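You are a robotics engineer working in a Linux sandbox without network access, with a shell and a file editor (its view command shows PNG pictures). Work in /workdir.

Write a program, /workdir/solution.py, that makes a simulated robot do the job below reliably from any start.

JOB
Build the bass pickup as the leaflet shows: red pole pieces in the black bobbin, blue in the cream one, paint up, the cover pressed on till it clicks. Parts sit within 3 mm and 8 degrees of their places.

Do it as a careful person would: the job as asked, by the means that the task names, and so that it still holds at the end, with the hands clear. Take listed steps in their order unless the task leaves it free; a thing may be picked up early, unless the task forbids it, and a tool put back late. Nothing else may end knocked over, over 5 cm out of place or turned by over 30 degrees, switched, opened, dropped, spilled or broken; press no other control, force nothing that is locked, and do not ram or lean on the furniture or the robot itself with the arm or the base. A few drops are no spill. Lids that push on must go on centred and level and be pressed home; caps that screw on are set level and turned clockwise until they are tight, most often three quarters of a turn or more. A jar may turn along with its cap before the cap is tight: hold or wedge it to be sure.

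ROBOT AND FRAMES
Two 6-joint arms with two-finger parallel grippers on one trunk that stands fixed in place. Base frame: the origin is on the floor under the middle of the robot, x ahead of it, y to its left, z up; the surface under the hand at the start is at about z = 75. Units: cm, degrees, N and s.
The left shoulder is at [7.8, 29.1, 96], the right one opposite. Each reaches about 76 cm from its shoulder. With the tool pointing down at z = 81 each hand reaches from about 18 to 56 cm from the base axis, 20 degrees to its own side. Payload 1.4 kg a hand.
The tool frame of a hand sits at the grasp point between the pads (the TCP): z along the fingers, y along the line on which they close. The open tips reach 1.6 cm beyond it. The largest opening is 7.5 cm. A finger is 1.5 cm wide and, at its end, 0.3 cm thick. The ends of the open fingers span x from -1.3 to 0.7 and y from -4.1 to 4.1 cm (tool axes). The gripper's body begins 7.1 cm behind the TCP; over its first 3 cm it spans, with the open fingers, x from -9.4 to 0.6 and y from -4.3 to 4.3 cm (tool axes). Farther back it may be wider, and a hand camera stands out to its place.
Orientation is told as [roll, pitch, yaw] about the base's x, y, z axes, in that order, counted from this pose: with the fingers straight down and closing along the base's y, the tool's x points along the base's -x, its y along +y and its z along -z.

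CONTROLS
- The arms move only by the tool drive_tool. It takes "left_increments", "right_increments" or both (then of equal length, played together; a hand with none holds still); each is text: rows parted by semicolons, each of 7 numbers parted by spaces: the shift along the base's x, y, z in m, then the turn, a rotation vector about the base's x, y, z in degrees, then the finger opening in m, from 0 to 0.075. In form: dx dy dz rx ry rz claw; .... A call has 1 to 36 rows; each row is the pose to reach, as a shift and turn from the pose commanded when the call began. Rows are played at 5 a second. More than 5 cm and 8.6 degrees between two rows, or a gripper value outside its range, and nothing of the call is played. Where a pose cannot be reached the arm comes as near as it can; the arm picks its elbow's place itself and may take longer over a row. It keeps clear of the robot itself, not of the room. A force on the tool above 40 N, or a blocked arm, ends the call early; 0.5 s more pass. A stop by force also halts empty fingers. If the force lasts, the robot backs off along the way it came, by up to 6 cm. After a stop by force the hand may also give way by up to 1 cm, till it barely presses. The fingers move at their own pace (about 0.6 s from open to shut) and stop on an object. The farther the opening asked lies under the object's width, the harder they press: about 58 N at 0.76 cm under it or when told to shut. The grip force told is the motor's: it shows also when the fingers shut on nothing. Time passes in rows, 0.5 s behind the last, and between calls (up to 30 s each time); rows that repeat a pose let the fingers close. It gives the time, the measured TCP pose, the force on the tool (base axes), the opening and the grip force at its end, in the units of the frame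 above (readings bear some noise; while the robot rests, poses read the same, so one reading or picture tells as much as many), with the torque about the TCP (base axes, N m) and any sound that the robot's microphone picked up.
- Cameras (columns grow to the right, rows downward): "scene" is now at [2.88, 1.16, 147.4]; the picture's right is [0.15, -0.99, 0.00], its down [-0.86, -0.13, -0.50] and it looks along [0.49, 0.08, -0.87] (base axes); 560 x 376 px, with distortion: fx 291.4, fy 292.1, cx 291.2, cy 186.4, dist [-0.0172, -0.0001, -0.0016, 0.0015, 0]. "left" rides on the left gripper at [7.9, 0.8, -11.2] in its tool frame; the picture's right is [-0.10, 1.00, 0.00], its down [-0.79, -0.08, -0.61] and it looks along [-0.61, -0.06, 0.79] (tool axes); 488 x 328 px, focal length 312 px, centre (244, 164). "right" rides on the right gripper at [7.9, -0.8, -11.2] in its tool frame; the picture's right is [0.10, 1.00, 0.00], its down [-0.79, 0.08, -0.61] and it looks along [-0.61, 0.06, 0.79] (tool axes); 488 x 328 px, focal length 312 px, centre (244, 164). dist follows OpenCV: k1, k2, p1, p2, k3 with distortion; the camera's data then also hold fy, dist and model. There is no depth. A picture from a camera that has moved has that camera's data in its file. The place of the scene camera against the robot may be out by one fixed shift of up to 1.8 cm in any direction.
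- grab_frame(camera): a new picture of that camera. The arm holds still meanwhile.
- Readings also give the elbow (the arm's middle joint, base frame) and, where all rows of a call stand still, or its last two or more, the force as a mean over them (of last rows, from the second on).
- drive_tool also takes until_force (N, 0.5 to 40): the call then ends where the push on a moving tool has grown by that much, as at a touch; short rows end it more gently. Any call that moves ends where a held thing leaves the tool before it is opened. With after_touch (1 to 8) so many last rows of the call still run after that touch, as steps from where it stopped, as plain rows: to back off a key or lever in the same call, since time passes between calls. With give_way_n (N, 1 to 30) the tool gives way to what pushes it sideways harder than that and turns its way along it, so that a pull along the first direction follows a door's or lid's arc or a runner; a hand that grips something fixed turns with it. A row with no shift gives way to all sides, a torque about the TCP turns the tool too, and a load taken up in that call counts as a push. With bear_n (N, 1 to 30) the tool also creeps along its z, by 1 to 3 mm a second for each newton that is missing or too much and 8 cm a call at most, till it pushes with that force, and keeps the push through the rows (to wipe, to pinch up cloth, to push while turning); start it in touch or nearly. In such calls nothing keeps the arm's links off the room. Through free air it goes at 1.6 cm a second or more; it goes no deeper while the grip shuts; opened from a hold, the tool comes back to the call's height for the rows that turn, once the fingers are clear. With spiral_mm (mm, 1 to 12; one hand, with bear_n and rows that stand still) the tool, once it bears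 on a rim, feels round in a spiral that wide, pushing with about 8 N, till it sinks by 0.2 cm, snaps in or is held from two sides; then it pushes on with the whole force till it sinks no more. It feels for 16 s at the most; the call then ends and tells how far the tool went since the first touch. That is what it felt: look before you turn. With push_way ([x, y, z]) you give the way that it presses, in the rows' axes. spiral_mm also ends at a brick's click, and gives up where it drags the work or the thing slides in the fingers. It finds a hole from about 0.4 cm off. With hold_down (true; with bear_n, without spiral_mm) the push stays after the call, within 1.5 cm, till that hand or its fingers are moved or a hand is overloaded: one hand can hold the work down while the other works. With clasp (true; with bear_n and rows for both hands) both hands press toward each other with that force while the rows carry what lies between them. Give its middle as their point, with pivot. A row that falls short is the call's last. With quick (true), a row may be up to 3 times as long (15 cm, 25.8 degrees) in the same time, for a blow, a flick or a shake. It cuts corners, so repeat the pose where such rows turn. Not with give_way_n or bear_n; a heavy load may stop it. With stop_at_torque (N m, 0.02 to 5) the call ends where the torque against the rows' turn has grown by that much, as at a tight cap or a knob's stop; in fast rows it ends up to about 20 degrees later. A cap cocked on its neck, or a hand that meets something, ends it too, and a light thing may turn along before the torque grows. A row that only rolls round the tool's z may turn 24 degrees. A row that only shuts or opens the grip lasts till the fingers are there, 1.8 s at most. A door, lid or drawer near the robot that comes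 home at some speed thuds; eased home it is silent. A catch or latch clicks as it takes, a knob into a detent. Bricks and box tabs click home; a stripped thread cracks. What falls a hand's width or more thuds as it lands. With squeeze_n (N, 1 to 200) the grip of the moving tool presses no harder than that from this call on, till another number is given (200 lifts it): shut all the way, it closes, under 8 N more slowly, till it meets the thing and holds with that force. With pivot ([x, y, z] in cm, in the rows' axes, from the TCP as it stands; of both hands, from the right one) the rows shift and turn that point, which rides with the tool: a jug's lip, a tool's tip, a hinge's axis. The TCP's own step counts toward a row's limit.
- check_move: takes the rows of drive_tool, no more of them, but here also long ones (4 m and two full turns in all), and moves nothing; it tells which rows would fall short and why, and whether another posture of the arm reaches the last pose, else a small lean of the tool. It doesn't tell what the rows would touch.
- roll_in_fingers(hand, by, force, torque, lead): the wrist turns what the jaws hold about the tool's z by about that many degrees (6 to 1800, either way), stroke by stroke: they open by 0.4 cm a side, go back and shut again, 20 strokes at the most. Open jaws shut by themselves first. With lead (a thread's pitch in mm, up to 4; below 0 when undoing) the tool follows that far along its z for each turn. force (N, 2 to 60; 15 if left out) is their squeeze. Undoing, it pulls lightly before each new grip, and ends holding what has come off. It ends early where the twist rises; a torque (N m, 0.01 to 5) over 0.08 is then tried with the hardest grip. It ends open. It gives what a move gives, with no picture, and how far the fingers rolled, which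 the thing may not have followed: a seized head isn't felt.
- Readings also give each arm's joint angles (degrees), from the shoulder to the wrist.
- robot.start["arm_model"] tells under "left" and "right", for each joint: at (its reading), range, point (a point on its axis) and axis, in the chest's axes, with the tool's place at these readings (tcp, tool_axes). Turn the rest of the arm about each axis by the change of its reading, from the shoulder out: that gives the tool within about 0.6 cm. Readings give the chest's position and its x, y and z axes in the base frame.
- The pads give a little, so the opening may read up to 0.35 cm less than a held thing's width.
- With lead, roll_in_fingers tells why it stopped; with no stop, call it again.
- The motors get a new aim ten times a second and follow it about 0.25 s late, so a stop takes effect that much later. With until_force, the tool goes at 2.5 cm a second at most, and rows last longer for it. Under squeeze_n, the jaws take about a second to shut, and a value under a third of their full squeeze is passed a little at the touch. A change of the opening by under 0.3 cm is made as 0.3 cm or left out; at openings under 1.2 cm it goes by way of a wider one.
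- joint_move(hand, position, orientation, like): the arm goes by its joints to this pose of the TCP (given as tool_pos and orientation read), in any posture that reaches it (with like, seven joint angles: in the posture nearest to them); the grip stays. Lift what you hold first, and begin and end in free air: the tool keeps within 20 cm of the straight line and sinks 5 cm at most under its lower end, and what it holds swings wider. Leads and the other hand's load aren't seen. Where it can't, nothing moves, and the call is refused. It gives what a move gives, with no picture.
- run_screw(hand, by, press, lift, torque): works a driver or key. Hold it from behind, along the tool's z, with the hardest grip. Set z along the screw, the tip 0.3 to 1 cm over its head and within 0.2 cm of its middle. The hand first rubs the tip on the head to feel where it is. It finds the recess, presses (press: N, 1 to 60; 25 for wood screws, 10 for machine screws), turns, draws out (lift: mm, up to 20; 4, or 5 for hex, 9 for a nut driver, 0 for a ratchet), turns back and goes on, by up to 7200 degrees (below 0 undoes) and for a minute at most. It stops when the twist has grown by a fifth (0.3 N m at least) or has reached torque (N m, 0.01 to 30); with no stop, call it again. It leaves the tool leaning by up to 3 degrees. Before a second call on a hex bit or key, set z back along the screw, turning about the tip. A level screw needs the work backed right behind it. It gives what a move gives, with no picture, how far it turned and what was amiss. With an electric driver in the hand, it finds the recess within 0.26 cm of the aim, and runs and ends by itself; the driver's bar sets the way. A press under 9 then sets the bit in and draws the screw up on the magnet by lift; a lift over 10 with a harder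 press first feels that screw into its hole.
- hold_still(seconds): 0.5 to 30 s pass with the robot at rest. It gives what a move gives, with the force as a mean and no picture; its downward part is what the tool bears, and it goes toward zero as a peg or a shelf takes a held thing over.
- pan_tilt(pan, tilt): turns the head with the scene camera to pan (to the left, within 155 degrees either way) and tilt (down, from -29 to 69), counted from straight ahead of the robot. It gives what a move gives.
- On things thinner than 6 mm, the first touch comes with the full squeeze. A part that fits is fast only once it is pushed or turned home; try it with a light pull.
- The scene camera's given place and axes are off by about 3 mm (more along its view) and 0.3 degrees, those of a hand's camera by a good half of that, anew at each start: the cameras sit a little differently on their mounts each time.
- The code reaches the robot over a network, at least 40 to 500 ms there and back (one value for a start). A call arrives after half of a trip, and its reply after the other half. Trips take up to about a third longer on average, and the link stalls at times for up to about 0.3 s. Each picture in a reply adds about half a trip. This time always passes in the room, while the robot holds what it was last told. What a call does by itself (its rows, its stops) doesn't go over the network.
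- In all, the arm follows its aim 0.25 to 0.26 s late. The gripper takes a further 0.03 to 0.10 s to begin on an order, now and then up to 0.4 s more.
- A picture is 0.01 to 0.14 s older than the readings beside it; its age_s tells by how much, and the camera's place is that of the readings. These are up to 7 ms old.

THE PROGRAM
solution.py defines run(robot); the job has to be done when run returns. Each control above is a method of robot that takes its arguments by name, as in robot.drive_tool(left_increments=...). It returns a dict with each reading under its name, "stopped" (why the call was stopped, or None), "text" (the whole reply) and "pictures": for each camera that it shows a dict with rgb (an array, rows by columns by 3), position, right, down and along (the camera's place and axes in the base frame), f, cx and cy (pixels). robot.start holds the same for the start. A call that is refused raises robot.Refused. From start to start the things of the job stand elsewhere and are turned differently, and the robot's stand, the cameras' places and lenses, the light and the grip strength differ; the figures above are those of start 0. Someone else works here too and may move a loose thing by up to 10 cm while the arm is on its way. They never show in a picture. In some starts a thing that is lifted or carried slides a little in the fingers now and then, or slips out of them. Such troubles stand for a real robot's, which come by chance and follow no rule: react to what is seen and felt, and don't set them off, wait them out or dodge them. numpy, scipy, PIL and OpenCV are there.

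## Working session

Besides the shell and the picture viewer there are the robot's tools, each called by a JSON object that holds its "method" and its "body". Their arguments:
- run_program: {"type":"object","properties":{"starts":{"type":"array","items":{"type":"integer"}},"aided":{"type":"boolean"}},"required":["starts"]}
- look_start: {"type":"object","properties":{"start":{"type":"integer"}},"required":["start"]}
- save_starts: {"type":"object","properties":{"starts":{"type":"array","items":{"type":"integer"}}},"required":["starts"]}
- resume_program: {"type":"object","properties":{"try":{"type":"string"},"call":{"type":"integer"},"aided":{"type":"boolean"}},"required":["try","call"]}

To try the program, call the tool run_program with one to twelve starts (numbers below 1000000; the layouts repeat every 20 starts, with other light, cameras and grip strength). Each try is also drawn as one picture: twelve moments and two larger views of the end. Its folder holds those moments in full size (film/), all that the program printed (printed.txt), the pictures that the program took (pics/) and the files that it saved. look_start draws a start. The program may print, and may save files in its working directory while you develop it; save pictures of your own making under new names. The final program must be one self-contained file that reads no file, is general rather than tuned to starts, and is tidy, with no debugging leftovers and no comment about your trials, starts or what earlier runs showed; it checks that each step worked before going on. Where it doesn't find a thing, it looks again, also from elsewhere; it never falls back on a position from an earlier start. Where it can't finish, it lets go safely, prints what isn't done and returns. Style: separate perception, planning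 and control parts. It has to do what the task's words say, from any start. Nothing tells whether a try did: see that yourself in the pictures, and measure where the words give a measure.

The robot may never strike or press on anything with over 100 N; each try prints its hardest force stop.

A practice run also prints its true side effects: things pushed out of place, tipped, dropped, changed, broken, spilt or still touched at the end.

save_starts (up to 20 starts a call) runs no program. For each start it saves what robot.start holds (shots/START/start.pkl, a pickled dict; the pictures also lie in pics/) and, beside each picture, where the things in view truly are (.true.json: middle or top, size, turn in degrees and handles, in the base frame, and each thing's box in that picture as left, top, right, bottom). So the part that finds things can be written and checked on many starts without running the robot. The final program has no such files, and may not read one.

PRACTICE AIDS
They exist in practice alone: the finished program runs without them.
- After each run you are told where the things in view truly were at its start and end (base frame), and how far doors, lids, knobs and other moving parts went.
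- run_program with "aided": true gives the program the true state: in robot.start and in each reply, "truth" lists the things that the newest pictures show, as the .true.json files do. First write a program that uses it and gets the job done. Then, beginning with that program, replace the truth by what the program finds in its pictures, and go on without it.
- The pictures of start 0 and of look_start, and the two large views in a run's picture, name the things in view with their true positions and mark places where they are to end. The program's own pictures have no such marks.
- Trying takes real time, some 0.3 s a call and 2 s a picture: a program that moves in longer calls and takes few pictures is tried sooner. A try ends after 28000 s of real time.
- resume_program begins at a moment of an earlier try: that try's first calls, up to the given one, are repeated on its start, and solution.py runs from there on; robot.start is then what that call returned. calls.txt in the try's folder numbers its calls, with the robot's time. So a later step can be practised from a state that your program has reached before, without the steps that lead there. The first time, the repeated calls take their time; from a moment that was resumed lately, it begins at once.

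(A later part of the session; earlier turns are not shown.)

{"method": "run_program", "body": {"starts": [135,136,122,125,126,130,120,155,156,142,145,146]}}

```text
start 135: the program ran to its end; ended at 1207 s after 529 calls; force stops 0; side effects: none; picture: runs/033_start135/film.png
truly, at the start (base frame, cm): wound bobbin middle [61.5, 22.0, 76.7], turned -160.0 degrees; pole piece middle [54.8, 20.3, 77.0], turned -27.0 degrees; pole piece middle [48.1, 27.1, 76.1], turned 110.0 degrees; pole piece middle [56.9, 13.6, 77.0], turned -124.0 degrees; pole piece middle [56.1, 9.7, 77.0], turned 117.0 degrees; wound bobbin middle [47.5, 21.9, 76.6], turned 155.0 degrees; pole piece middle [60.8, -4.2, 75.5], turned -90.0 degrees; pole piece middle [42.6, -29.2, 75.5], turned 179.0 degrees; pole piece middle [37.4, -13.7, 76.1], turned 132.0 degrees; pole piece middle [37.5, -19.9, 75.5], turned 90.0 degrees; pickup cover middle [51.1, -29.9, 76.8], turned 34.0 degrees; pickup baseplate middle [49.2, -2.0, 76.9], turned -90.0 degrees; pickup work board middle [49.2, -2.0, 75.9], turned -90.0 degrees; pickup leaflet middle [70.0, -11.0, 88.1], turned -90.0 degrees
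truly, at the end (base frame, cm): wound bobbin middle [50.4, -2.0, 76.8], turned 90.0 degrees; pole piece middle [50.4, -4.8, 77.3], turned 77.0 degrees; wound bobbin middle [48.0, -2.0, 76.8], turned 90.0 degrees; pole piece middle [48.0, -4.9, 77.3], turned -107.0 degrees; pole piece middle [48.0, -1.0, 77.3], turned -53.0 degrees; pole piece middle [48.0, 0.9, 77.3], turned 142.0 degrees; pole piece middle [48.0, -3.0, 77.3], turned 60.0 degrees; pickup cover middle [49.2, -2.0, 77.3], turned 90.0 degrees
truly, parts that move: adding machine nine key slides from 0 (shut) to 3 (open) mm: -0 at the start, -0 to -0 on the way, -0 at the end; adding machine plus key slides from 0 (shut) to 3 (open) mm: -0 at the start, -0 to -0 on the way, -0 at the end; adding machine minus key slides from 0 (shut) to 3 (open) mm: -0 at the start, -0 to -0 on the way, -0 at the end; adding machine seven key slides from 0 (shut) to 3 (open) mm: -0 at the start, -0 to -0 on the way, -0 at the end; adding machine eight key slides from 0 (shut) to 3 (open) mm: -0 at the start, -0 to -0 on the way, -0 at the end; hole punch chad tray slides from 0 (shut) to 120 (open) mm: 0 at the start, 0 to 0 on the way, 0 at the end
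[314] the blue pole isn't where it was.
[324] the blue pole isn't where it was.
[378] the blue pole isn't where it was.
The pickup is built.

start 136: the program ran to its end; ended at 587 s after 307 calls; force stops 0; side effects: none; picture: runs/033_start136/film.png
truly, at the start (base frame, cm): wound bobbin middle [55.4, 19.5, 76.6], turned -90.0 degrees; pole piece middle [43.9, 28.8, 77.0], turned 44.0 degrees; pole piece middle [40.5, 21.0, 77.0], turned 172.0 degrees; wound bobbin middle [52.7, 28.6, 76.6], turned 156.0 degrees; pole piece middle [44.9, -21.5, 77.0], turned -92.0 degrees; pickup cover middle [53.2, -13.5, 77.0], turned -90.0 degrees
truly, at the end (base frame, cm): wound bobbin middle [50.4, 2.9, 76.8], turned -90.0 degrees; pole piece middle [50.3, 0.1, 77.3], turned 13.0 degrees; pole piece middle [50.4, 2.0, 77.3], turned 20.0 degrees; pole piece middle [50.4, 3.9, 77.3], turned 126.0 degrees; pole piece middle [50.4, 5.8, 77.3], turned 57.0 degrees; wound bobbin middle [48.0, 3.0, 76.8], turned 90.0 degrees; pole piece middle [48.1, 3.9, 77.3], turned -51.0 degrees; pole piece middle [48.0, 5.8, 77.3], turned -23.0 degrees; pole piece middle [48.0, 2.0, 77.3], turned 94.0 degrees; pole piece middle [48.0, 0.1, 77.3], turned -129.0 degrees; pickup cover middle [49.2, 3.0, 77.3], turned -90.0 degrees
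truly, parts that move: heavy stapler lever turns from 0 (shut) to 32 (open) degrees: -0 at the start, -0 to -0 on the way, -0 at the end; adding machine plus key slides from 0 (shut) to 3 (open) mm: -0 at the start, -0 to -0 on the way, -0 at the end; adding machine minus key slides from 0 (shut) to 3 (open) mm: -0 at the start, -0 to -0 on the way, -0 at the end; adding machine nine key slides from 0 (shut) to 3 (open) mm: -0 at the start, -0 to -0 on the way, -0 at the end; adding machine clear key slides from 0 (shut) to 3 (open) mm: -0 at the start, -0 to -0 on the way, -0 at the end; adding machine eight key slides from 0 (shut) to 3 (open) mm: -0 at the start, -0 to -0 on the way, -0 at the end; adding machine seven key slides from 0 (shut) to 3 (open) mm: -0 at the start, -0 to -0 on the way, -0 at the end; hole punch chad tray slides from 0 (shut) to 120 (open) mm: 0 at the start, 0 to 0 on the way, 0 at the end
The pickup is built.

start 122: the program ran to its end; ended at 867 s after 400 calls; force stops 0; side effects: none; picture: runs/033_start122/film.png
truly, at the start (base frame, cm): wound bobbin middle [51.0, 26.4, 76.3], turned -109.0 degrees; pole piece middle [33.9, 35.4, 76.1], turned -56.0 degrees; pole piece middle [29.9, 28.2, 77.0], turned 33.0 degrees; pole piece middle [27.8, 30.6, 76.1], turned 81.0 degrees; pole piece middle [46.0, 13.1, 77.0], turned -21.0 degrees; wound bobbin middle [39.7, 33.0, 76.6], turned -101.0 degrees; pole piece middle [49.3, -15.6, 77.0], turned 41.0 degrees; pole piece middle [36.6, -16.2, 77.0], turned 101.0 degrees; pole piece middle [27.6, -11.4, 75.5], turned 82.0 degrees; pole piece middle [33.8, -20.9, 76.1], turned 81.0 degrees; pickup cover middle [43.2, -8.5, 77.0], turned -90.0 degrees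; pickup baseplate middle [39.2, 8.0, 76.9], turned -90.0 degrees; pickup work board middle [39.2, 8.0, 75.9], turned -90.0 degrees; paper roll middle [57.5, 25.5, 77.8], turned 180.0 degrees; staple strip middle [58.0, 34.0, 75.5], turned -90.0 degrees; pickup leaflet middle [60.4, -1.3, 88.1], turned -91.0 degrees
truly, at the end (base frame, cm): wound bobbin middle [40.4, 8.1, 76.8], turned 90.0 degrees; pole piece middle [40.4, 7.1, 77.3], turned 155.0 degrees; pole piece middle [40.4, 5.2, 77.3], turned -43.0 degrees; pole piece middle [40.4, 9.0, 77.3], turned -25.0 degrees; pole piece middle [40.4, 10.9, 77.3], turned -27.0 degrees; wound bobbin middle [38.0, 8.0, 76.8], turned 90.0 degrees; pole piece middle [38.1, 9.0, 77.3], turned 88.0 degrees; pole piece middle [38.0, 7.1, 77.3], turned 142.0 degrees; pole piece middle [38.0, 5.2, 77.3], turned -97.0 degrees; pole piece middle [38.1, 10.9, 77.3], turned 114.0 degrees; pickup cover middle [39.2, 8.0, 77.3], turned -90.0 degrees; wad of receipts middle [43.0, -72.0, 75.4], turned -76.0 degrees; tax form middle [33.5, -77.0, 75.6], its own corners [[17.1, -71.0, 73.5], [23.6, -91.6, 75.1], [50.1, -83.0, 75.8], [43.4, -62.4, 75.8]], 100% lying open; staple strip middle [58.0, 34.0, 75.5], turned -90.0 degrees
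truly, parts that move: adding machine plus key slides from 0 (shut) to 3 (open) mm: -0 at the start, -0 to -0 on the way, -0 at the end
The pickup is built.

start 125: the program ran to its end; ended at 700 s after 378 calls; force stops 0; side effects: none; picture: runs/033_start125/film.png
truly, at the start (base frame, cm): wound bobbin middle [50.4, 19.5, 76.6], turned -90.0 degrees; pole piece middle [41.9, 28.2, 77.0], turned 6.0 degrees; pole piece middle [41.4, 23.4, 77.0], turned -54.0 degrees; pole piece middle [57.2, 26.1, 76.1], turned 81.0 degrees; pole piece middle [34.7, 11.4, 77.0], turned -18.0 degrees; wound bobbin middle [34.1, 22.2, 76.6], turned -89.0 degrees; pole piece middle [32.8, -13.4, 76.1], turned -107.0 degrees; pole piece middle [50.9, 2.3, 77.0], turned 94.0 degrees; pole piece middle [37.4, -24.0, 76.1], turned 58.0 degrees; pole piece middle [49.9, -20.6, 77.0], turned -30.0 degrees; pickup cover middle [48.2, -13.5, 77.0], turned -90.0 degrees; pickup baseplate middle [44.2, 3.0, 76.9], turned -90.0 degrees; pickup work board middle [44.2, 3.0, 75.9], turned -90.0 degrees; pickup leaflet middle [65.0, -7.3, 88.1], turned -91.0 degrees
truly, at the end (base frame, cm): wound bobbin middle [45.4, 3.0, 76.8], turned -90.0 degrees; pole piece middle [45.4, 0.2, 77.3], turned -28.0 degrees; pole piece middle [45.4, 2.1, 77.3], turned -123.0 degrees; pole piece middle [45.4, 4.0, 77.3], turned 21.0 degrees; pole piece middle [45.4, 5.9, 77.3], turned -62.0 degrees; wound bobbin middle [43.0, 3.0, 76.8], turned 90.0 degrees; pole piece middle [43.0, 2.0, 77.3], turned -68.0 degrees; pole piece middle [43.0, 0.2, 77.3], turned 58.0 degrees; pole piece middle [43.0, 3.9, 77.3], turned 73.0 degrees; pole piece middle [42.9, 5.8, 77.3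], turned 6.0 degrees; pickup cover middle [44.2, 3.0, 77.3], turned -90.0 degrees
truly, parts that move: adding machine total key slides from 0 (shut) to 3 (open) mm: -0 at the start, -0 to -0 on the way, -0 at the end; adding machine zero key slides from 0 (shut) to 3 (open) mm: -0 at the start, -0 to -0 on the way, -0 at the end; adding machine one key slides from 0 (shut) to 3 (open) mm: -0 at the start, -0 to -0 on the way, -0 at the end
[76] the left hand was stopped: stopped in row 5 (left hand): the held thing left the tool; the commanded pose is now the measured one.
The pickup is built.

start 126: the program ran to its end; ended at 806 s after 412 calls; force stops 0; side effects: none; picture: runs/033_start126/film.png
truly, at the start (base frame, cm): wound bobbin middle [44.4, 20.2, 76.6], turned -172.0 degrees; pole piece middle [52.3, 26.5, 77.0], turned 173.0 degrees; pole piece middle [32.9, 18.5, 76.1], turned 111.0 degrees; pole piece middle [35.9, 26.8, 77.0], turned 56.0 degrees; pole piece middle [49.6, 9.9, 77.0], turned -72.0 degrees; wound bobbin middle [42.0, 33.7, 75.6], turned 170.0 degrees; pole piece middle [47.1, -24.5, 75.5], turned -179.0 degrees; pole piece middle [35.1, -25.3, 76.1], turned -46.0 degrees; pole piece middle [32.5, -14.9, 76.1], turned 113.0 degrees; pole piece middle [34.6, -21.7, 77.0], turned 144.0 degrees; pickup cover middle [48.2, -13.5, 77.0], turned -90.0 degrees; pickup baseplate middle [44.2, 3.0, 76.9], turned -90.0 degrees; pickup work board middle [44.2, 3.0, 75.9], turned -90.0 degrees; paper roll middle [62.5, 20.5, 77.8], turned 180.0 degrees; pickup leaflet middle [64.7, -6.6, 88.1], turned -91.0 degrees; staple strip middle [63.0, 29.0, 75.5], turned -90.0 degrees
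truly, at the end (base frame, cm): wound bobbin middle [45.5, 3.0, 76.8], turned 90.0 degrees; pole piece middle [45.5, 0.2, 77.3], turned 139.0 degrees; pole piece middle [45.4, 4.0, 77.3], turned 71.0 degrees; pole piece middle [45.5, 2.1, 77.3], turned -50.0 degrees; pole piece middle [45.5, 5.8, 77.3], turned -65.0 degrees; wound bobbin middle [43.0, 3.0, 76.8], turned 90.0 degrees; pole piece middle [43.1, 0.1, 77.3], turned -164.0 degrees; pole piece middle [43.0, 5.8, 77.3], turned -11.0 degrees; pole piece middle [43.0, 2.0, 77.3], turned 154.0 degrees; pole piece middle [43.0, 3.9, 77.3], turned -160.0 degrees; pickup cover middle [44.2, 3.0, 77.3], turned -90.0 degrees
truly, parts that move: adding machine zero key slides from 0 (shut) to 3 (open) mm: -0 at the start, -0 to -0 on the way, -0 at the end; adding machine total key slides from 0 (shut) to 3 (open) mm: -0 at the start, -0 to -0 on the way, -0 at the end
[317] the right hand was stopped: stopped in row 5 (right hand): the held thing left the tool; the commanded pose is now the measured one.
The pickup is built.

start 130: the program did not end by itself; ended at 65 s after 42 calls; force stops 0; side effects: none; picture: runs/033_start130/film.png
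truly, at the start (base frame, cm): wound bobbin middle [50.4, 19.5, 76.6], turned -90.0 degrees; pole piece middle [36.3, 17.5, 77.0], turned 175.0 degrees; pole piece middle [49.3, 28.8, 77.0], turned -75.0 degrees; pole piece middle [47.4, 18.2, 77.0], turned -148.0 degrees; pole piece middle [51.5, 6.5, 77.0], turned 56.0 degrees; wound bobbin middle [43.5, 26.9, 76.6], turned -115.0 degrees; pole piece middle [32.5, -20.6, 76.1], turned 45.0 degrees; pole piece middle [50.6, 2.9, 77.0], turned 107.0 degrees; pole piece middle [39.5, -28.4, 76.1], turned -104.0 degrees; pickup cover middle [48.2, -13.5, 77.0], turned -90.0 degrees; pickup baseplate middle [44.2, 3.0, 76.9], turned -90.0 degrees; pickup work board middle [44.2, 3.0, 75.9], turned -90.0 degrees; pickup leaflet middle [65.0, -14.5, 88.1], turned -89.0 degrees
truly, at the end (base frame, cm): wound bobbin middle [50.4, 19.5, 76.6], turned -90.0 degrees; pole piece middle [36.3, 17.5, 77.0], turned 175.0 degrees; pole piece middle [49.3, 28.8, 77.0], turned -75.0 degrees; pole piece middle [47.4, 18.2, 77.0], turned -148.0 degrees; pole piece middle [51.5, 6.5, 77.0], turned 56.0 degrees; wound bobbin middle [43.5, 26.9, 76.6], turned -115.0 degrees; pole piece middle [32.5, -20.6, 76.1], turned 45.0 degrees; pole piece middle [50.6, 2.9, 77.0], turned 107.0 degrees; pole piece middle [39.5, -28.4, 76.1], turned -104.0 degrees; pole piece middle [48.2, -22.9, 77.0], turned 30.0 degrees; pickup cover middle [48.2, -13.5, 77.0], turned -90.0 degrees; pickup leaflet middle [65.0, -14.5, 88.1], turned -89.0 degrees; pickup baseplate middle [44.2, 3.0, 76.9], turned -90.0 degrees; pickup work board middle [44.2, 3.0, 75.9], turned -90.0 degrees; letter middle [66.8, -45.0, 75.2], turned -178.0 degrees; letter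 middle [66.8, -45.0, 75.1], turned 180.0 degrees
truly, parts that move: adding machine nine key slides from 0 (shut) to 3 (open) mm: -0 at the start, -0 to -0 on the way, -0 at the end; adding machine seven key slides from 0 (shut) to 3 (open) mm: -0 at the start, -0 to -0 on the way, -0 at the end; adding machine eight key slides from 0 (shut) to 3 (open) mm: -0 at the start, -0 to -0 on the way, -0 at the end

start 120: the program ran to its end; ended at 642 s after 324 calls; force stops 0; side effects: none; picture: runs/033_start120/film.png
truly, at the start (base frame, cm): wound bobbin middle [29.4, 22.7, 76.6], turned -90.0 degrees; pole piece middle [26.9, 30.5, 77.0], turned 100.0 degrees; pole piece middle [41.4, 26.6, 76.1], turned -142.0 degrees; pole piece middle [24.2, 14.9, 77.0], turned -175.0 degrees; wound bobbin middle [23.1, 37.5, 76.2], turned 108.0 degrees; pole piece middle [31.6, -19.3, 76.1], turned -46.0 degrees; pole piece middle [23.4, 9.0, 77.0], turned 75.0 degrees; pole piece middle [20.9, -20.0, 76.1], turned 56.0 degrees; pole piece middle [24.7, -16.9, 77.0], turned -112.0 degrees; pickup cover middle [33.2, -8.5, 77.0], turned -90.0 degrees; pickup baseplate middle [29.2, 8.0, 76.9], turned -90.0 degrees; pickup work board middle [29.2, 8.0, 75.9], turned -90.0 degrees; pickup leaflet middle [49.6, -0.4, 88.1], turned -92.0 degrees; paper roll middle [47.5, 25.5, 77.8], turned 180.0 degrees; staple strip middle [48.0, 34.0, 75.5], turned -90.0 degrees; pencil middle [54.0, 42.5, 75.3], turned -90.0 degrees
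truly, at the end (base frame, cm): wound bobbin middle [30.4, 8.0, 76.8], turned -90.0 degrees; pole piece middle [30.4, 10.9, 77.3], turned 35.0 degrees; pole piece middle [30.4, 5.2, 77.3], turned 24.0 degrees; pole piece middle [30.4, 7.1, 77.3], turned 74.0 degrees; pole piece middle [30.4, 9.0, 77.3], turned 151.0 degrees; wound bobbin middle [28.0, 8.0, 76.8], turned 90.0 degrees; pole piece middle [28.0, 10.8, 77.3], turned -20.0 degrees; pole piece middle [28.0, 7.1, 77.3], turned 49.0 degrees; pole piece middle [28.0, 5.2, 77.3], turned 6.0 degrees; pole piece middle [28.0, 8.9, 77.3], turned -40.0 degrees; pickup cover middle [29.2, 8.0, 77.3], turned -90.0 degrees; staple strip middle [48.0, 34.0, 75.5], turned -90.0 degrees; paper roll middle [47.5, 25.5, 77.8], turned 180.0 degrees; letter middle [51.8, -40.0, 75.2], turned -178.0 degrees; letter middle [51.8, -40.0, 75.1], turned 180.0 degrees; wad of receipts middle [33.0, -72.0, 75.4], turned -76.0 degrees
The pickup is built.

start 155: the program ran to its end; ended at 1518 s after 678 calls; force stops 0; side effects: none; picture: runs/033_start155/film.png
truly, at the start (base frame, cm): wound bobbin middle [61.5, 22.0, 76.7], turned -160.0 degrees; pole piece middle [54.8, 20.3, 77.0], turned -27.0 degrees; pole piece middle [48.1, 27.1, 76.1], turned 110.0 degrees; pole piece middle [56.9, 13.6, 77.0], turned -124.0 degrees; pole piece middle [56.1, 9.7, 77.0], turned 117.0 degrees; wound bobbin middle [47.5, 21.9, 76.6], turned 155.0 degrees; pole piece middle [60.8, -4.2, 75.5], turned -90.0 degrees; pole piece middle [42.6, -29.2, 75.5], turned 179.0 degrees; pole piece middle [37.4, -13.7, 76.1], turned 132.0 degrees; pole piece middle [37.5, -19.9, 75.5], turned 90.0 degrees; pickup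 cover middle [51.1, -29.9, 76.8], turned 34.0 degrees; pickup baseplate middle [49.2, -2.0, 76.9], turned -90.0 degrees; pickup work board middle [49.2, -2.0, 75.9], turned -90.0 degrees
truly, at the end (base frame, cm): wound bobbin middle [50.4, -2.0, 76.8], turned 90.0 degrees; wound bobbin middle [48.0, -2.0, 76.8], turned 90.0 degrees; pole piece middle [48.0, -4.8, 77.3], turned -88.0 degrees; pole piece middle [48.0, -3.0, 77.3], turned 56.0 degrees; pickup cover middle [49.2, -2.0, 77.3], turned 90.0 degrees
truly, parts that move: adding machine total key slides from 0 (shut) to 3 (open) mm: -0 at the start, -0 to -0 on the way, -0 at the end; adding machine zero key slides from 0 (shut) to 3 (open) mm: -0 at the start, -0 to -0 on the way, -0 at the end; adding machine one key slides from 0 (shut) to 3 (open) mm: -0 at the start, -0 to -0 on the way, -0 at the end
[132] a part has left its place.
[283] the red pole isn't where it was.
[553] the blue pole isn't in the fingers as it should be.
The pickup is built.

start 156: the program ran to its end; ended at 1081 s after 438 calls; force stops 0; side effects: none; picture: runs/033_start156/film.png
truly, at the start (base frame, cm): wound bobbin middle [55.4, 19.5, 76.6], turned -90.0 degrees; pole piece middle [43.9, 28.8, 77.0], turned 44.0 degrees; pole piece middle [40.5, 21.0, 77.0], turned 172.0 degrees; pole piece middle [42.6, 9.9, 77.0], turned 28.0 degrees; wound bobbin middle [52.7, 28.6, 76.6], turned 156.0 degrees; pole piece middle [44.9, -21.5, 77.0], turned -92.0 degrees; pole piece middle [57.6, -20.6, 77.0], turned -54.0 degrees; pole piece middle [37.4, -7.0, 76.1], turned 63.0 degrees; pole piece middle [60.4, -14.2, 76.1], turned -179.0 degrees; pickup cover middle [53.2, -13.5,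 77.0], turned -90.0 degrees
truly, at the end (base frame, cm): wound bobbin middle [50.4, 3.0, 76.8], turned -90.0 degrees; pole piece middle [50.5, 0.1, 77.3], turned 13.0 degrees; pole piece middle [50.4, 2.0, 77.3], turned 20.0 degrees; pole piece middle [50.4, 4.0, 77.3], turned 157.0 degrees; pole piece middle [50.4, 5.8, 77.3], turned 58.0 degrees; wound bobbin middle [48.1, 3.0, 76.8], turned 90.0 degrees; pole piece middle [48.1, 3.9, 77.3], turned -56.0 degrees; pole piece middle [48.1, 5.8, 77.3], turned -18.0 degrees; pole piece middle [48.1, 2.0, 77.3], turned 81.0 degrees; pole piece middle [48.1, 0.1, 77.3], turned -174.0 degrees; pickup cover middle [49.3, 2.9, 77.3], turned -89.0 degrees
truly, parts that move: adding machine plus key slides from 0 (shut) to 3 (open) mm: -0 at the start, -0 to -0 on the way, -0 at the end; hole punch chad tray slides from 0 (shut) to 120 (open) mm: 0 at the start, 0 to 0 on the way, 0 at the end
The pickup is built.

start 142: the program ran to its end; ended at 787 s after 379 calls; force stops 0; side effects: none; picture: runs/033_start142/film.png
truly, at the start (base frame, cm): wound bobbin middle [51.0, 26.4, 76.3], turned -109.0 degrees; pole piece middle [33.9, 35.4, 76.1], turned -56.0 degrees; pole piece middle [29.9, 28.2, 77.0], turned 33.0 degrees; pole piece middle [27.8, 30.6, 76.1], turned 81.0 degrees; pole piece middle [46.0, 13.1, 77.0], turned -21.0 degrees; wound bobbin middle [39.7, 33.0, 76.6], turned -101.0 degrees; pole piece middle [49.3, -15.6, 77.0], turned 41.0 degrees; pole piece middle [36.6, -16.2, 77.0], turned 101.0 degrees; pole piece middle [27.6, -11.4, 75.5], turned 82.0 degrees; pole piece middle [33.8, -20.9, 76.1], turned 81.0 degrees; pickup cover middle [43.2, -8.5,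 77.0], turned -90.0 degrees; pickup baseplate middle [39.2, 8.0, 76.9], turned -90.0 degrees; pickup work board middle [39.2, 8.0, 75.9], turned -90.0 degrees; paper roll middle [57.5, 25.5, 77.8], turned 180.0 degrees; staple strip middle [58.0, 34.0, 75.5], turned -90.0 degrees; pickup leaflet middle [60.4, -1.3, 88.1], turned -91.0 degrees
truly, at the end (base frame, cm): wound bobbin middle [40.4, 8.0, 76.8], turned 90.0 degrees; pole piece middle [40.4, 7.0, 77.3], turned 155.0 degrees; pole piece middle [40.4, 5.1, 77.3], turned -43.0 degrees; pole piece middle [40.4, 8.9, 77.3], turned -27.0 degrees; pole piece middle [40.4, 10.8, 77.3], turned -40.0 degrees; wound bobbin middle [38.1, 8.0, 76.8], turned 90.0 degrees; pole piece middle [38.1, 8.9, 77.3], turned 103.0 degrees; pole piece middle [38.0, 7.0, 77.3], turned 156.0 degrees; pole piece middle [38.1, 5.1, 77.3], turned -91.0 degrees; pole piece middle [38.0, 10.8, 77.3], turned 114.0 degrees; pickup cover middle [39.2, 8.0, 77.3], turned -90.0 degrees; wad of receipts middle [43.0, -72.0, 75.4], turned -76.0 degrees; staple strip middle [58.0, 34.0, 75.5], turned -90.0 degrees; tax form middle [33.5, -77.0, 75.6], its own corners [[17.1, -71.0, 73.5], [23.6, -91.6, 75.1], [50.1, -83.0, 75.8], [43.4, -62.4, 75.8]], 100% lying open
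truly, parts that move: adding machine plus key slides from 0 (shut) to 3 (open) mm: -0 at the start, -0 to -0 on the way, -0 at the end
The pickup is built.

start 145: the program ran to its end; ended at 658 s after 317 calls; force stops 0; side effects: none; picture: runs/033_start145/film.png
truly, at the start (base frame, cm): wound bobbin middle [50.4, 19.5, 76.6], turned -90.0 degrees; pole piece middle [41.9, 28.2, 77.0], turned 6.0 degrees; pole piece middle [41.4, 23.4, 77.0], turned -54.0 degrees; pole piece middle [57.2, 26.1, 76.1], turned 81.0 degrees; pole piece middle [34.7, 11.4, 77.0], turned -18.0 degrees; wound bobbin middle [34.1, 22.2, 76.6], turned -89.0 degrees; pole piece middle [32.8, -13.4, 76.1], turned -107.0 degrees; pole piece middle [50.9, 2.3, 77.0], turned 94.0 degrees; pole piece middle [37.4, -24.0, 76.1], turned 58.0 degrees; pole piece middle [49.9, -20.6, 77.0], turned -30.0 degrees; pickup cover middle [48.2, -13.5, 77.0], turned -90.0 degrees; pickup baseplate middle [44.2, 3.0, 76.9], turned -90.0 degrees; pickup work board middle [44.2, 3.0, 75.9], turned -90.0 degrees; pickup leaflet middle [65.0, -7.3, 88.1], turned -91.0 degrees; paper roll middle [62.5, 20.5, 77.8], turned 180.0 degrees; staple strip middle [63.0, 29.0, 75.5], turned -90.0 degrees
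truly, at the end (base frame, cm): wound bobbin middle [45.4, 3.0, 76.8], turned -90.0 degrees; pole piece middle [45.4, 0.2, 77.3], turned -29.0 degrees; pole piece middle [45.4, 2.1, 77.3], turned -107.0 degrees; pole piece middle [45.4, 4.0, 77.3], turned 37.0 degrees; pole piece middle [45.4, 5.8, 77.3], turned -62.0 degrees; wound bobbin middle [43.0, 3.0, 76.8], turned -90.0 degrees; pole piece middle [43.0, 2.0, 77.3], turned -68.0 degrees; pole piece middle [43.0, 0.1, 77.3], turned 72.0 degrees; pole piece middle [43.1, 3.9, 77.3], turned 59.0 degrees; pole piece middle [43.0, 5.8, 77.3], turned 2.0 degrees; pickup cover middle [44.2, 2.9, 77.3], turned -90.0 degrees
truly, parts that move: adding machine zero key slides from 0 (shut) to 3 (open) mm: -0 at the start, -0 to -0 on the way, -0 at the end; adding machine total key slides from 0 (shut) to 3 (open) mm: -0 at the start, -0 to -0 on the way, -0 at the end
The pickup is built.

start 146: the program ran to its end; ended at 671 s after 363 calls; force stops 0; side effects: none; picture: runs/033_start146/film.png
truly, at the start (base frame, cm): wound bobbin middle [44.4, 20.2, 76.6], turned -172.0 degrees; pole piece middle [52.3, 26.5, 77.0], turned 173.0 degrees; pole piece middle [32.9, 18.5, 76.1], turned 111.0 degrees; pole piece middle [35.9, 26.8, 77.0], turned 56.0 degrees; pole piece middle [49.6, 9.9, 77.0], turned -72.0 degrees; wound bobbin middle [42.0, 33.7, 75.6], turned 170.0 degrees; pole piece middle [47.1, -24.5, 75.5], turned -179.0 degrees; pole piece middle [35.1, -25.3, 76.1], turned -46.0 degrees; pole piece middle [32.5, -14.9, 76.1], turned 113.0 degrees; pole piece middle [34.6, -21.7, 77.0], turned 144.0 degrees; pickup cover middle [48.2, -13.5, 77.0], turned -90.0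 degrees; pickup baseplate middle [44.2, 3.0, 76.9], turned -90.0 degrees; pickup work board middle [44.2, 3.0, 75.9], turned -90.0 degrees; pickup leaflet middle [64.7, -6.6, 88.1], turned -91.0 degrees; paper roll middle [62.5, 20.5, 77.8], turned 180.0 degrees; staple strip middle [63.0, 29.0, 75.5], turned -90.0 degrees
truly, at the end (base frame, cm): wound bobbin middle [45.4, 2.9, 76.8], turned 90.0 degrees; pole piece middle [45.4, 0.1, 77.3], turned 140.0 degrees; pole piece middle [45.4, 5.8, 77.3], turned 57.0 degrees; pole piece middle [45.4, 2.0, 77.3], turned -33.0 degrees; pole piece middle [45.4, 3.9, 77.3], turned -66.0 degrees; wound bobbin middle [43.1, 3.0, 76.8], turned 90.0 degrees; pole piece middle [43.0, 0.1, 77.3], turned -163.0 degrees; pole piece middle [43.1, 5.8, 77.3], turned -11.0 degrees; pole piece middle [43.1, 2.0, 77.3], turned 140.0 degrees; pole piece middle [43.1, 3.9, 77.3], turned -174.0 degrees; pickup cover middle [44.2, 3.0, 77.3], turned -89.0 degrees
truly, parts that move: adding machine total key slides from 0 (shut) to 3 (open) mm: -0 at the start, -0 to -0 on the way, -0 at the end; adding machine zero key slides from 0 (shut) to 3 (open) mm: -0 at the start, -0 to -0 on the way, -0 at the end
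The pickup is built.
```

```bash
cd /workdir && ls -la runs/033_start130 && cat runs/033_start130/printed.txt | tail -30; cat runs/033_start130/say.txt; tail -5 runs/033_start130/calls.txt | cut -c1-200; ls runs/033_start130/pics | tail -5; free -m; dmesg 2>/dev/null | tail -5; df -h /workdir | tail -1
```

```text
total 1728
drwxr-xr-x   4 agent agent    4096 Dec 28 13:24 .
drwxr-xr-x 105 agent agent    4096 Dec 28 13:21 ..
-rw-r--r--   1 agent agent     868 Jan  1  1970 calls.txt
drwxr-xr-x   2 agent agent    4096 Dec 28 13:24 film
-rw-r--r--   1 agent agent 1618278 Jan  1  1970 film.png
drwxr-xr-x   2 agent agent    4096 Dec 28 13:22 pics
-rw-r--r--   1 agent agent       0 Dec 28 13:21 printed.txt
-rw-r--r--   1 agent agent  123585 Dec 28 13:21 solution.py
38 56.5 s grab_frame
39 59.1 s drive_tool
40 59.2 s grab_frame
41 65.0 s drive_tool
42 65.0 s grab_frame
046_right.png
049_right.json
049_right.png
052_right.json
052_right.png
               total        used        free      shared  buff/cache   available
Mem:            3984         308        3744          13         113        3676
Swap:              0           0           0
/dev/vda        252G   10G   72G  13% /cat: runs/033_start130/say.txt: No such file or directory
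```

```bash
cd /workdir && cat dev/replay.py; for d in runs/033_*; do echo $d $(stat -c '%y' $d/say.txt | cut -c12-19) $(stat -c '%y' $d/film.png | cut -c12-19) $(ls $d/pics | head -1 | xargs -I{} stat -c '%y' $d/pics/{} | cut -c12-19); done
```

```text
# offline replay of a run's own solution.py (or current build) with hooks
import sys,glob,pickle,re,numpy as np,cv2
sys.path.insert(0,'/workdir/dev')
from core import draw,tile
def replay(run,stop=None,hook=None,code=None,quiet=False):
    d=sorted(glob.glob(f'/workdir/runs/{run}*'))[0];run=d.split('/')[-1]
    n=len(pickle.load(open(d+'/log.pkl','rb'))[1]);stop=stop or n
    src=open(code or d+'/solution.py').read();G={'__name__':'sol'}
    open('/workdir/tmp/_replay.py','w').write(src);exec(compile(src,'/workdir/tmp/_replay.py','exec'),G);G['RESUME']=(run,stop)
    class End(BaseException): pass
    class Dummy:
        start=None
        class Refused(Exception): pass
        def __getattr__(s,n):
            def g(**k): raise End()
            return g
    if hook: hook(G)
    R=G['Rec'](Dummy())
    if not quiet: G['QUIET'][0]=0
    try: G.get('experiment',G['_run'])(R)
    except End: pass
    return G
runs/033_start120 13:36:42 00:00:00 00:00:00
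runs/033_start122 13:41:08 00:00:00 00:00:00
runs/033_start125 13:38:54 00:00:00 00:00:00
runs/033_start126 13:38:32 00:00:00 00:00:00
runs/033_start130 00:00:00 00:00:00
runs/033_start135 13:47:26 00:00:00 00:00:00
runs/033_start136 13:35:02 00:00:00 00:00:00
runs/033_start142 13:39:43 00:00:00 00:00:00
runs/033_start145 13:36:45 00:00:00 00:00:00
runs/033_start146 13:38:01 00:00:00 00:00:00
runs/033_start155 13:52:03 00:00:00 00:00:00
runs/033_start156 13:46:46 00:00:00 00:00:00stat: cannot statx 'runs/033_start130/say.txt': No such file or directory
```

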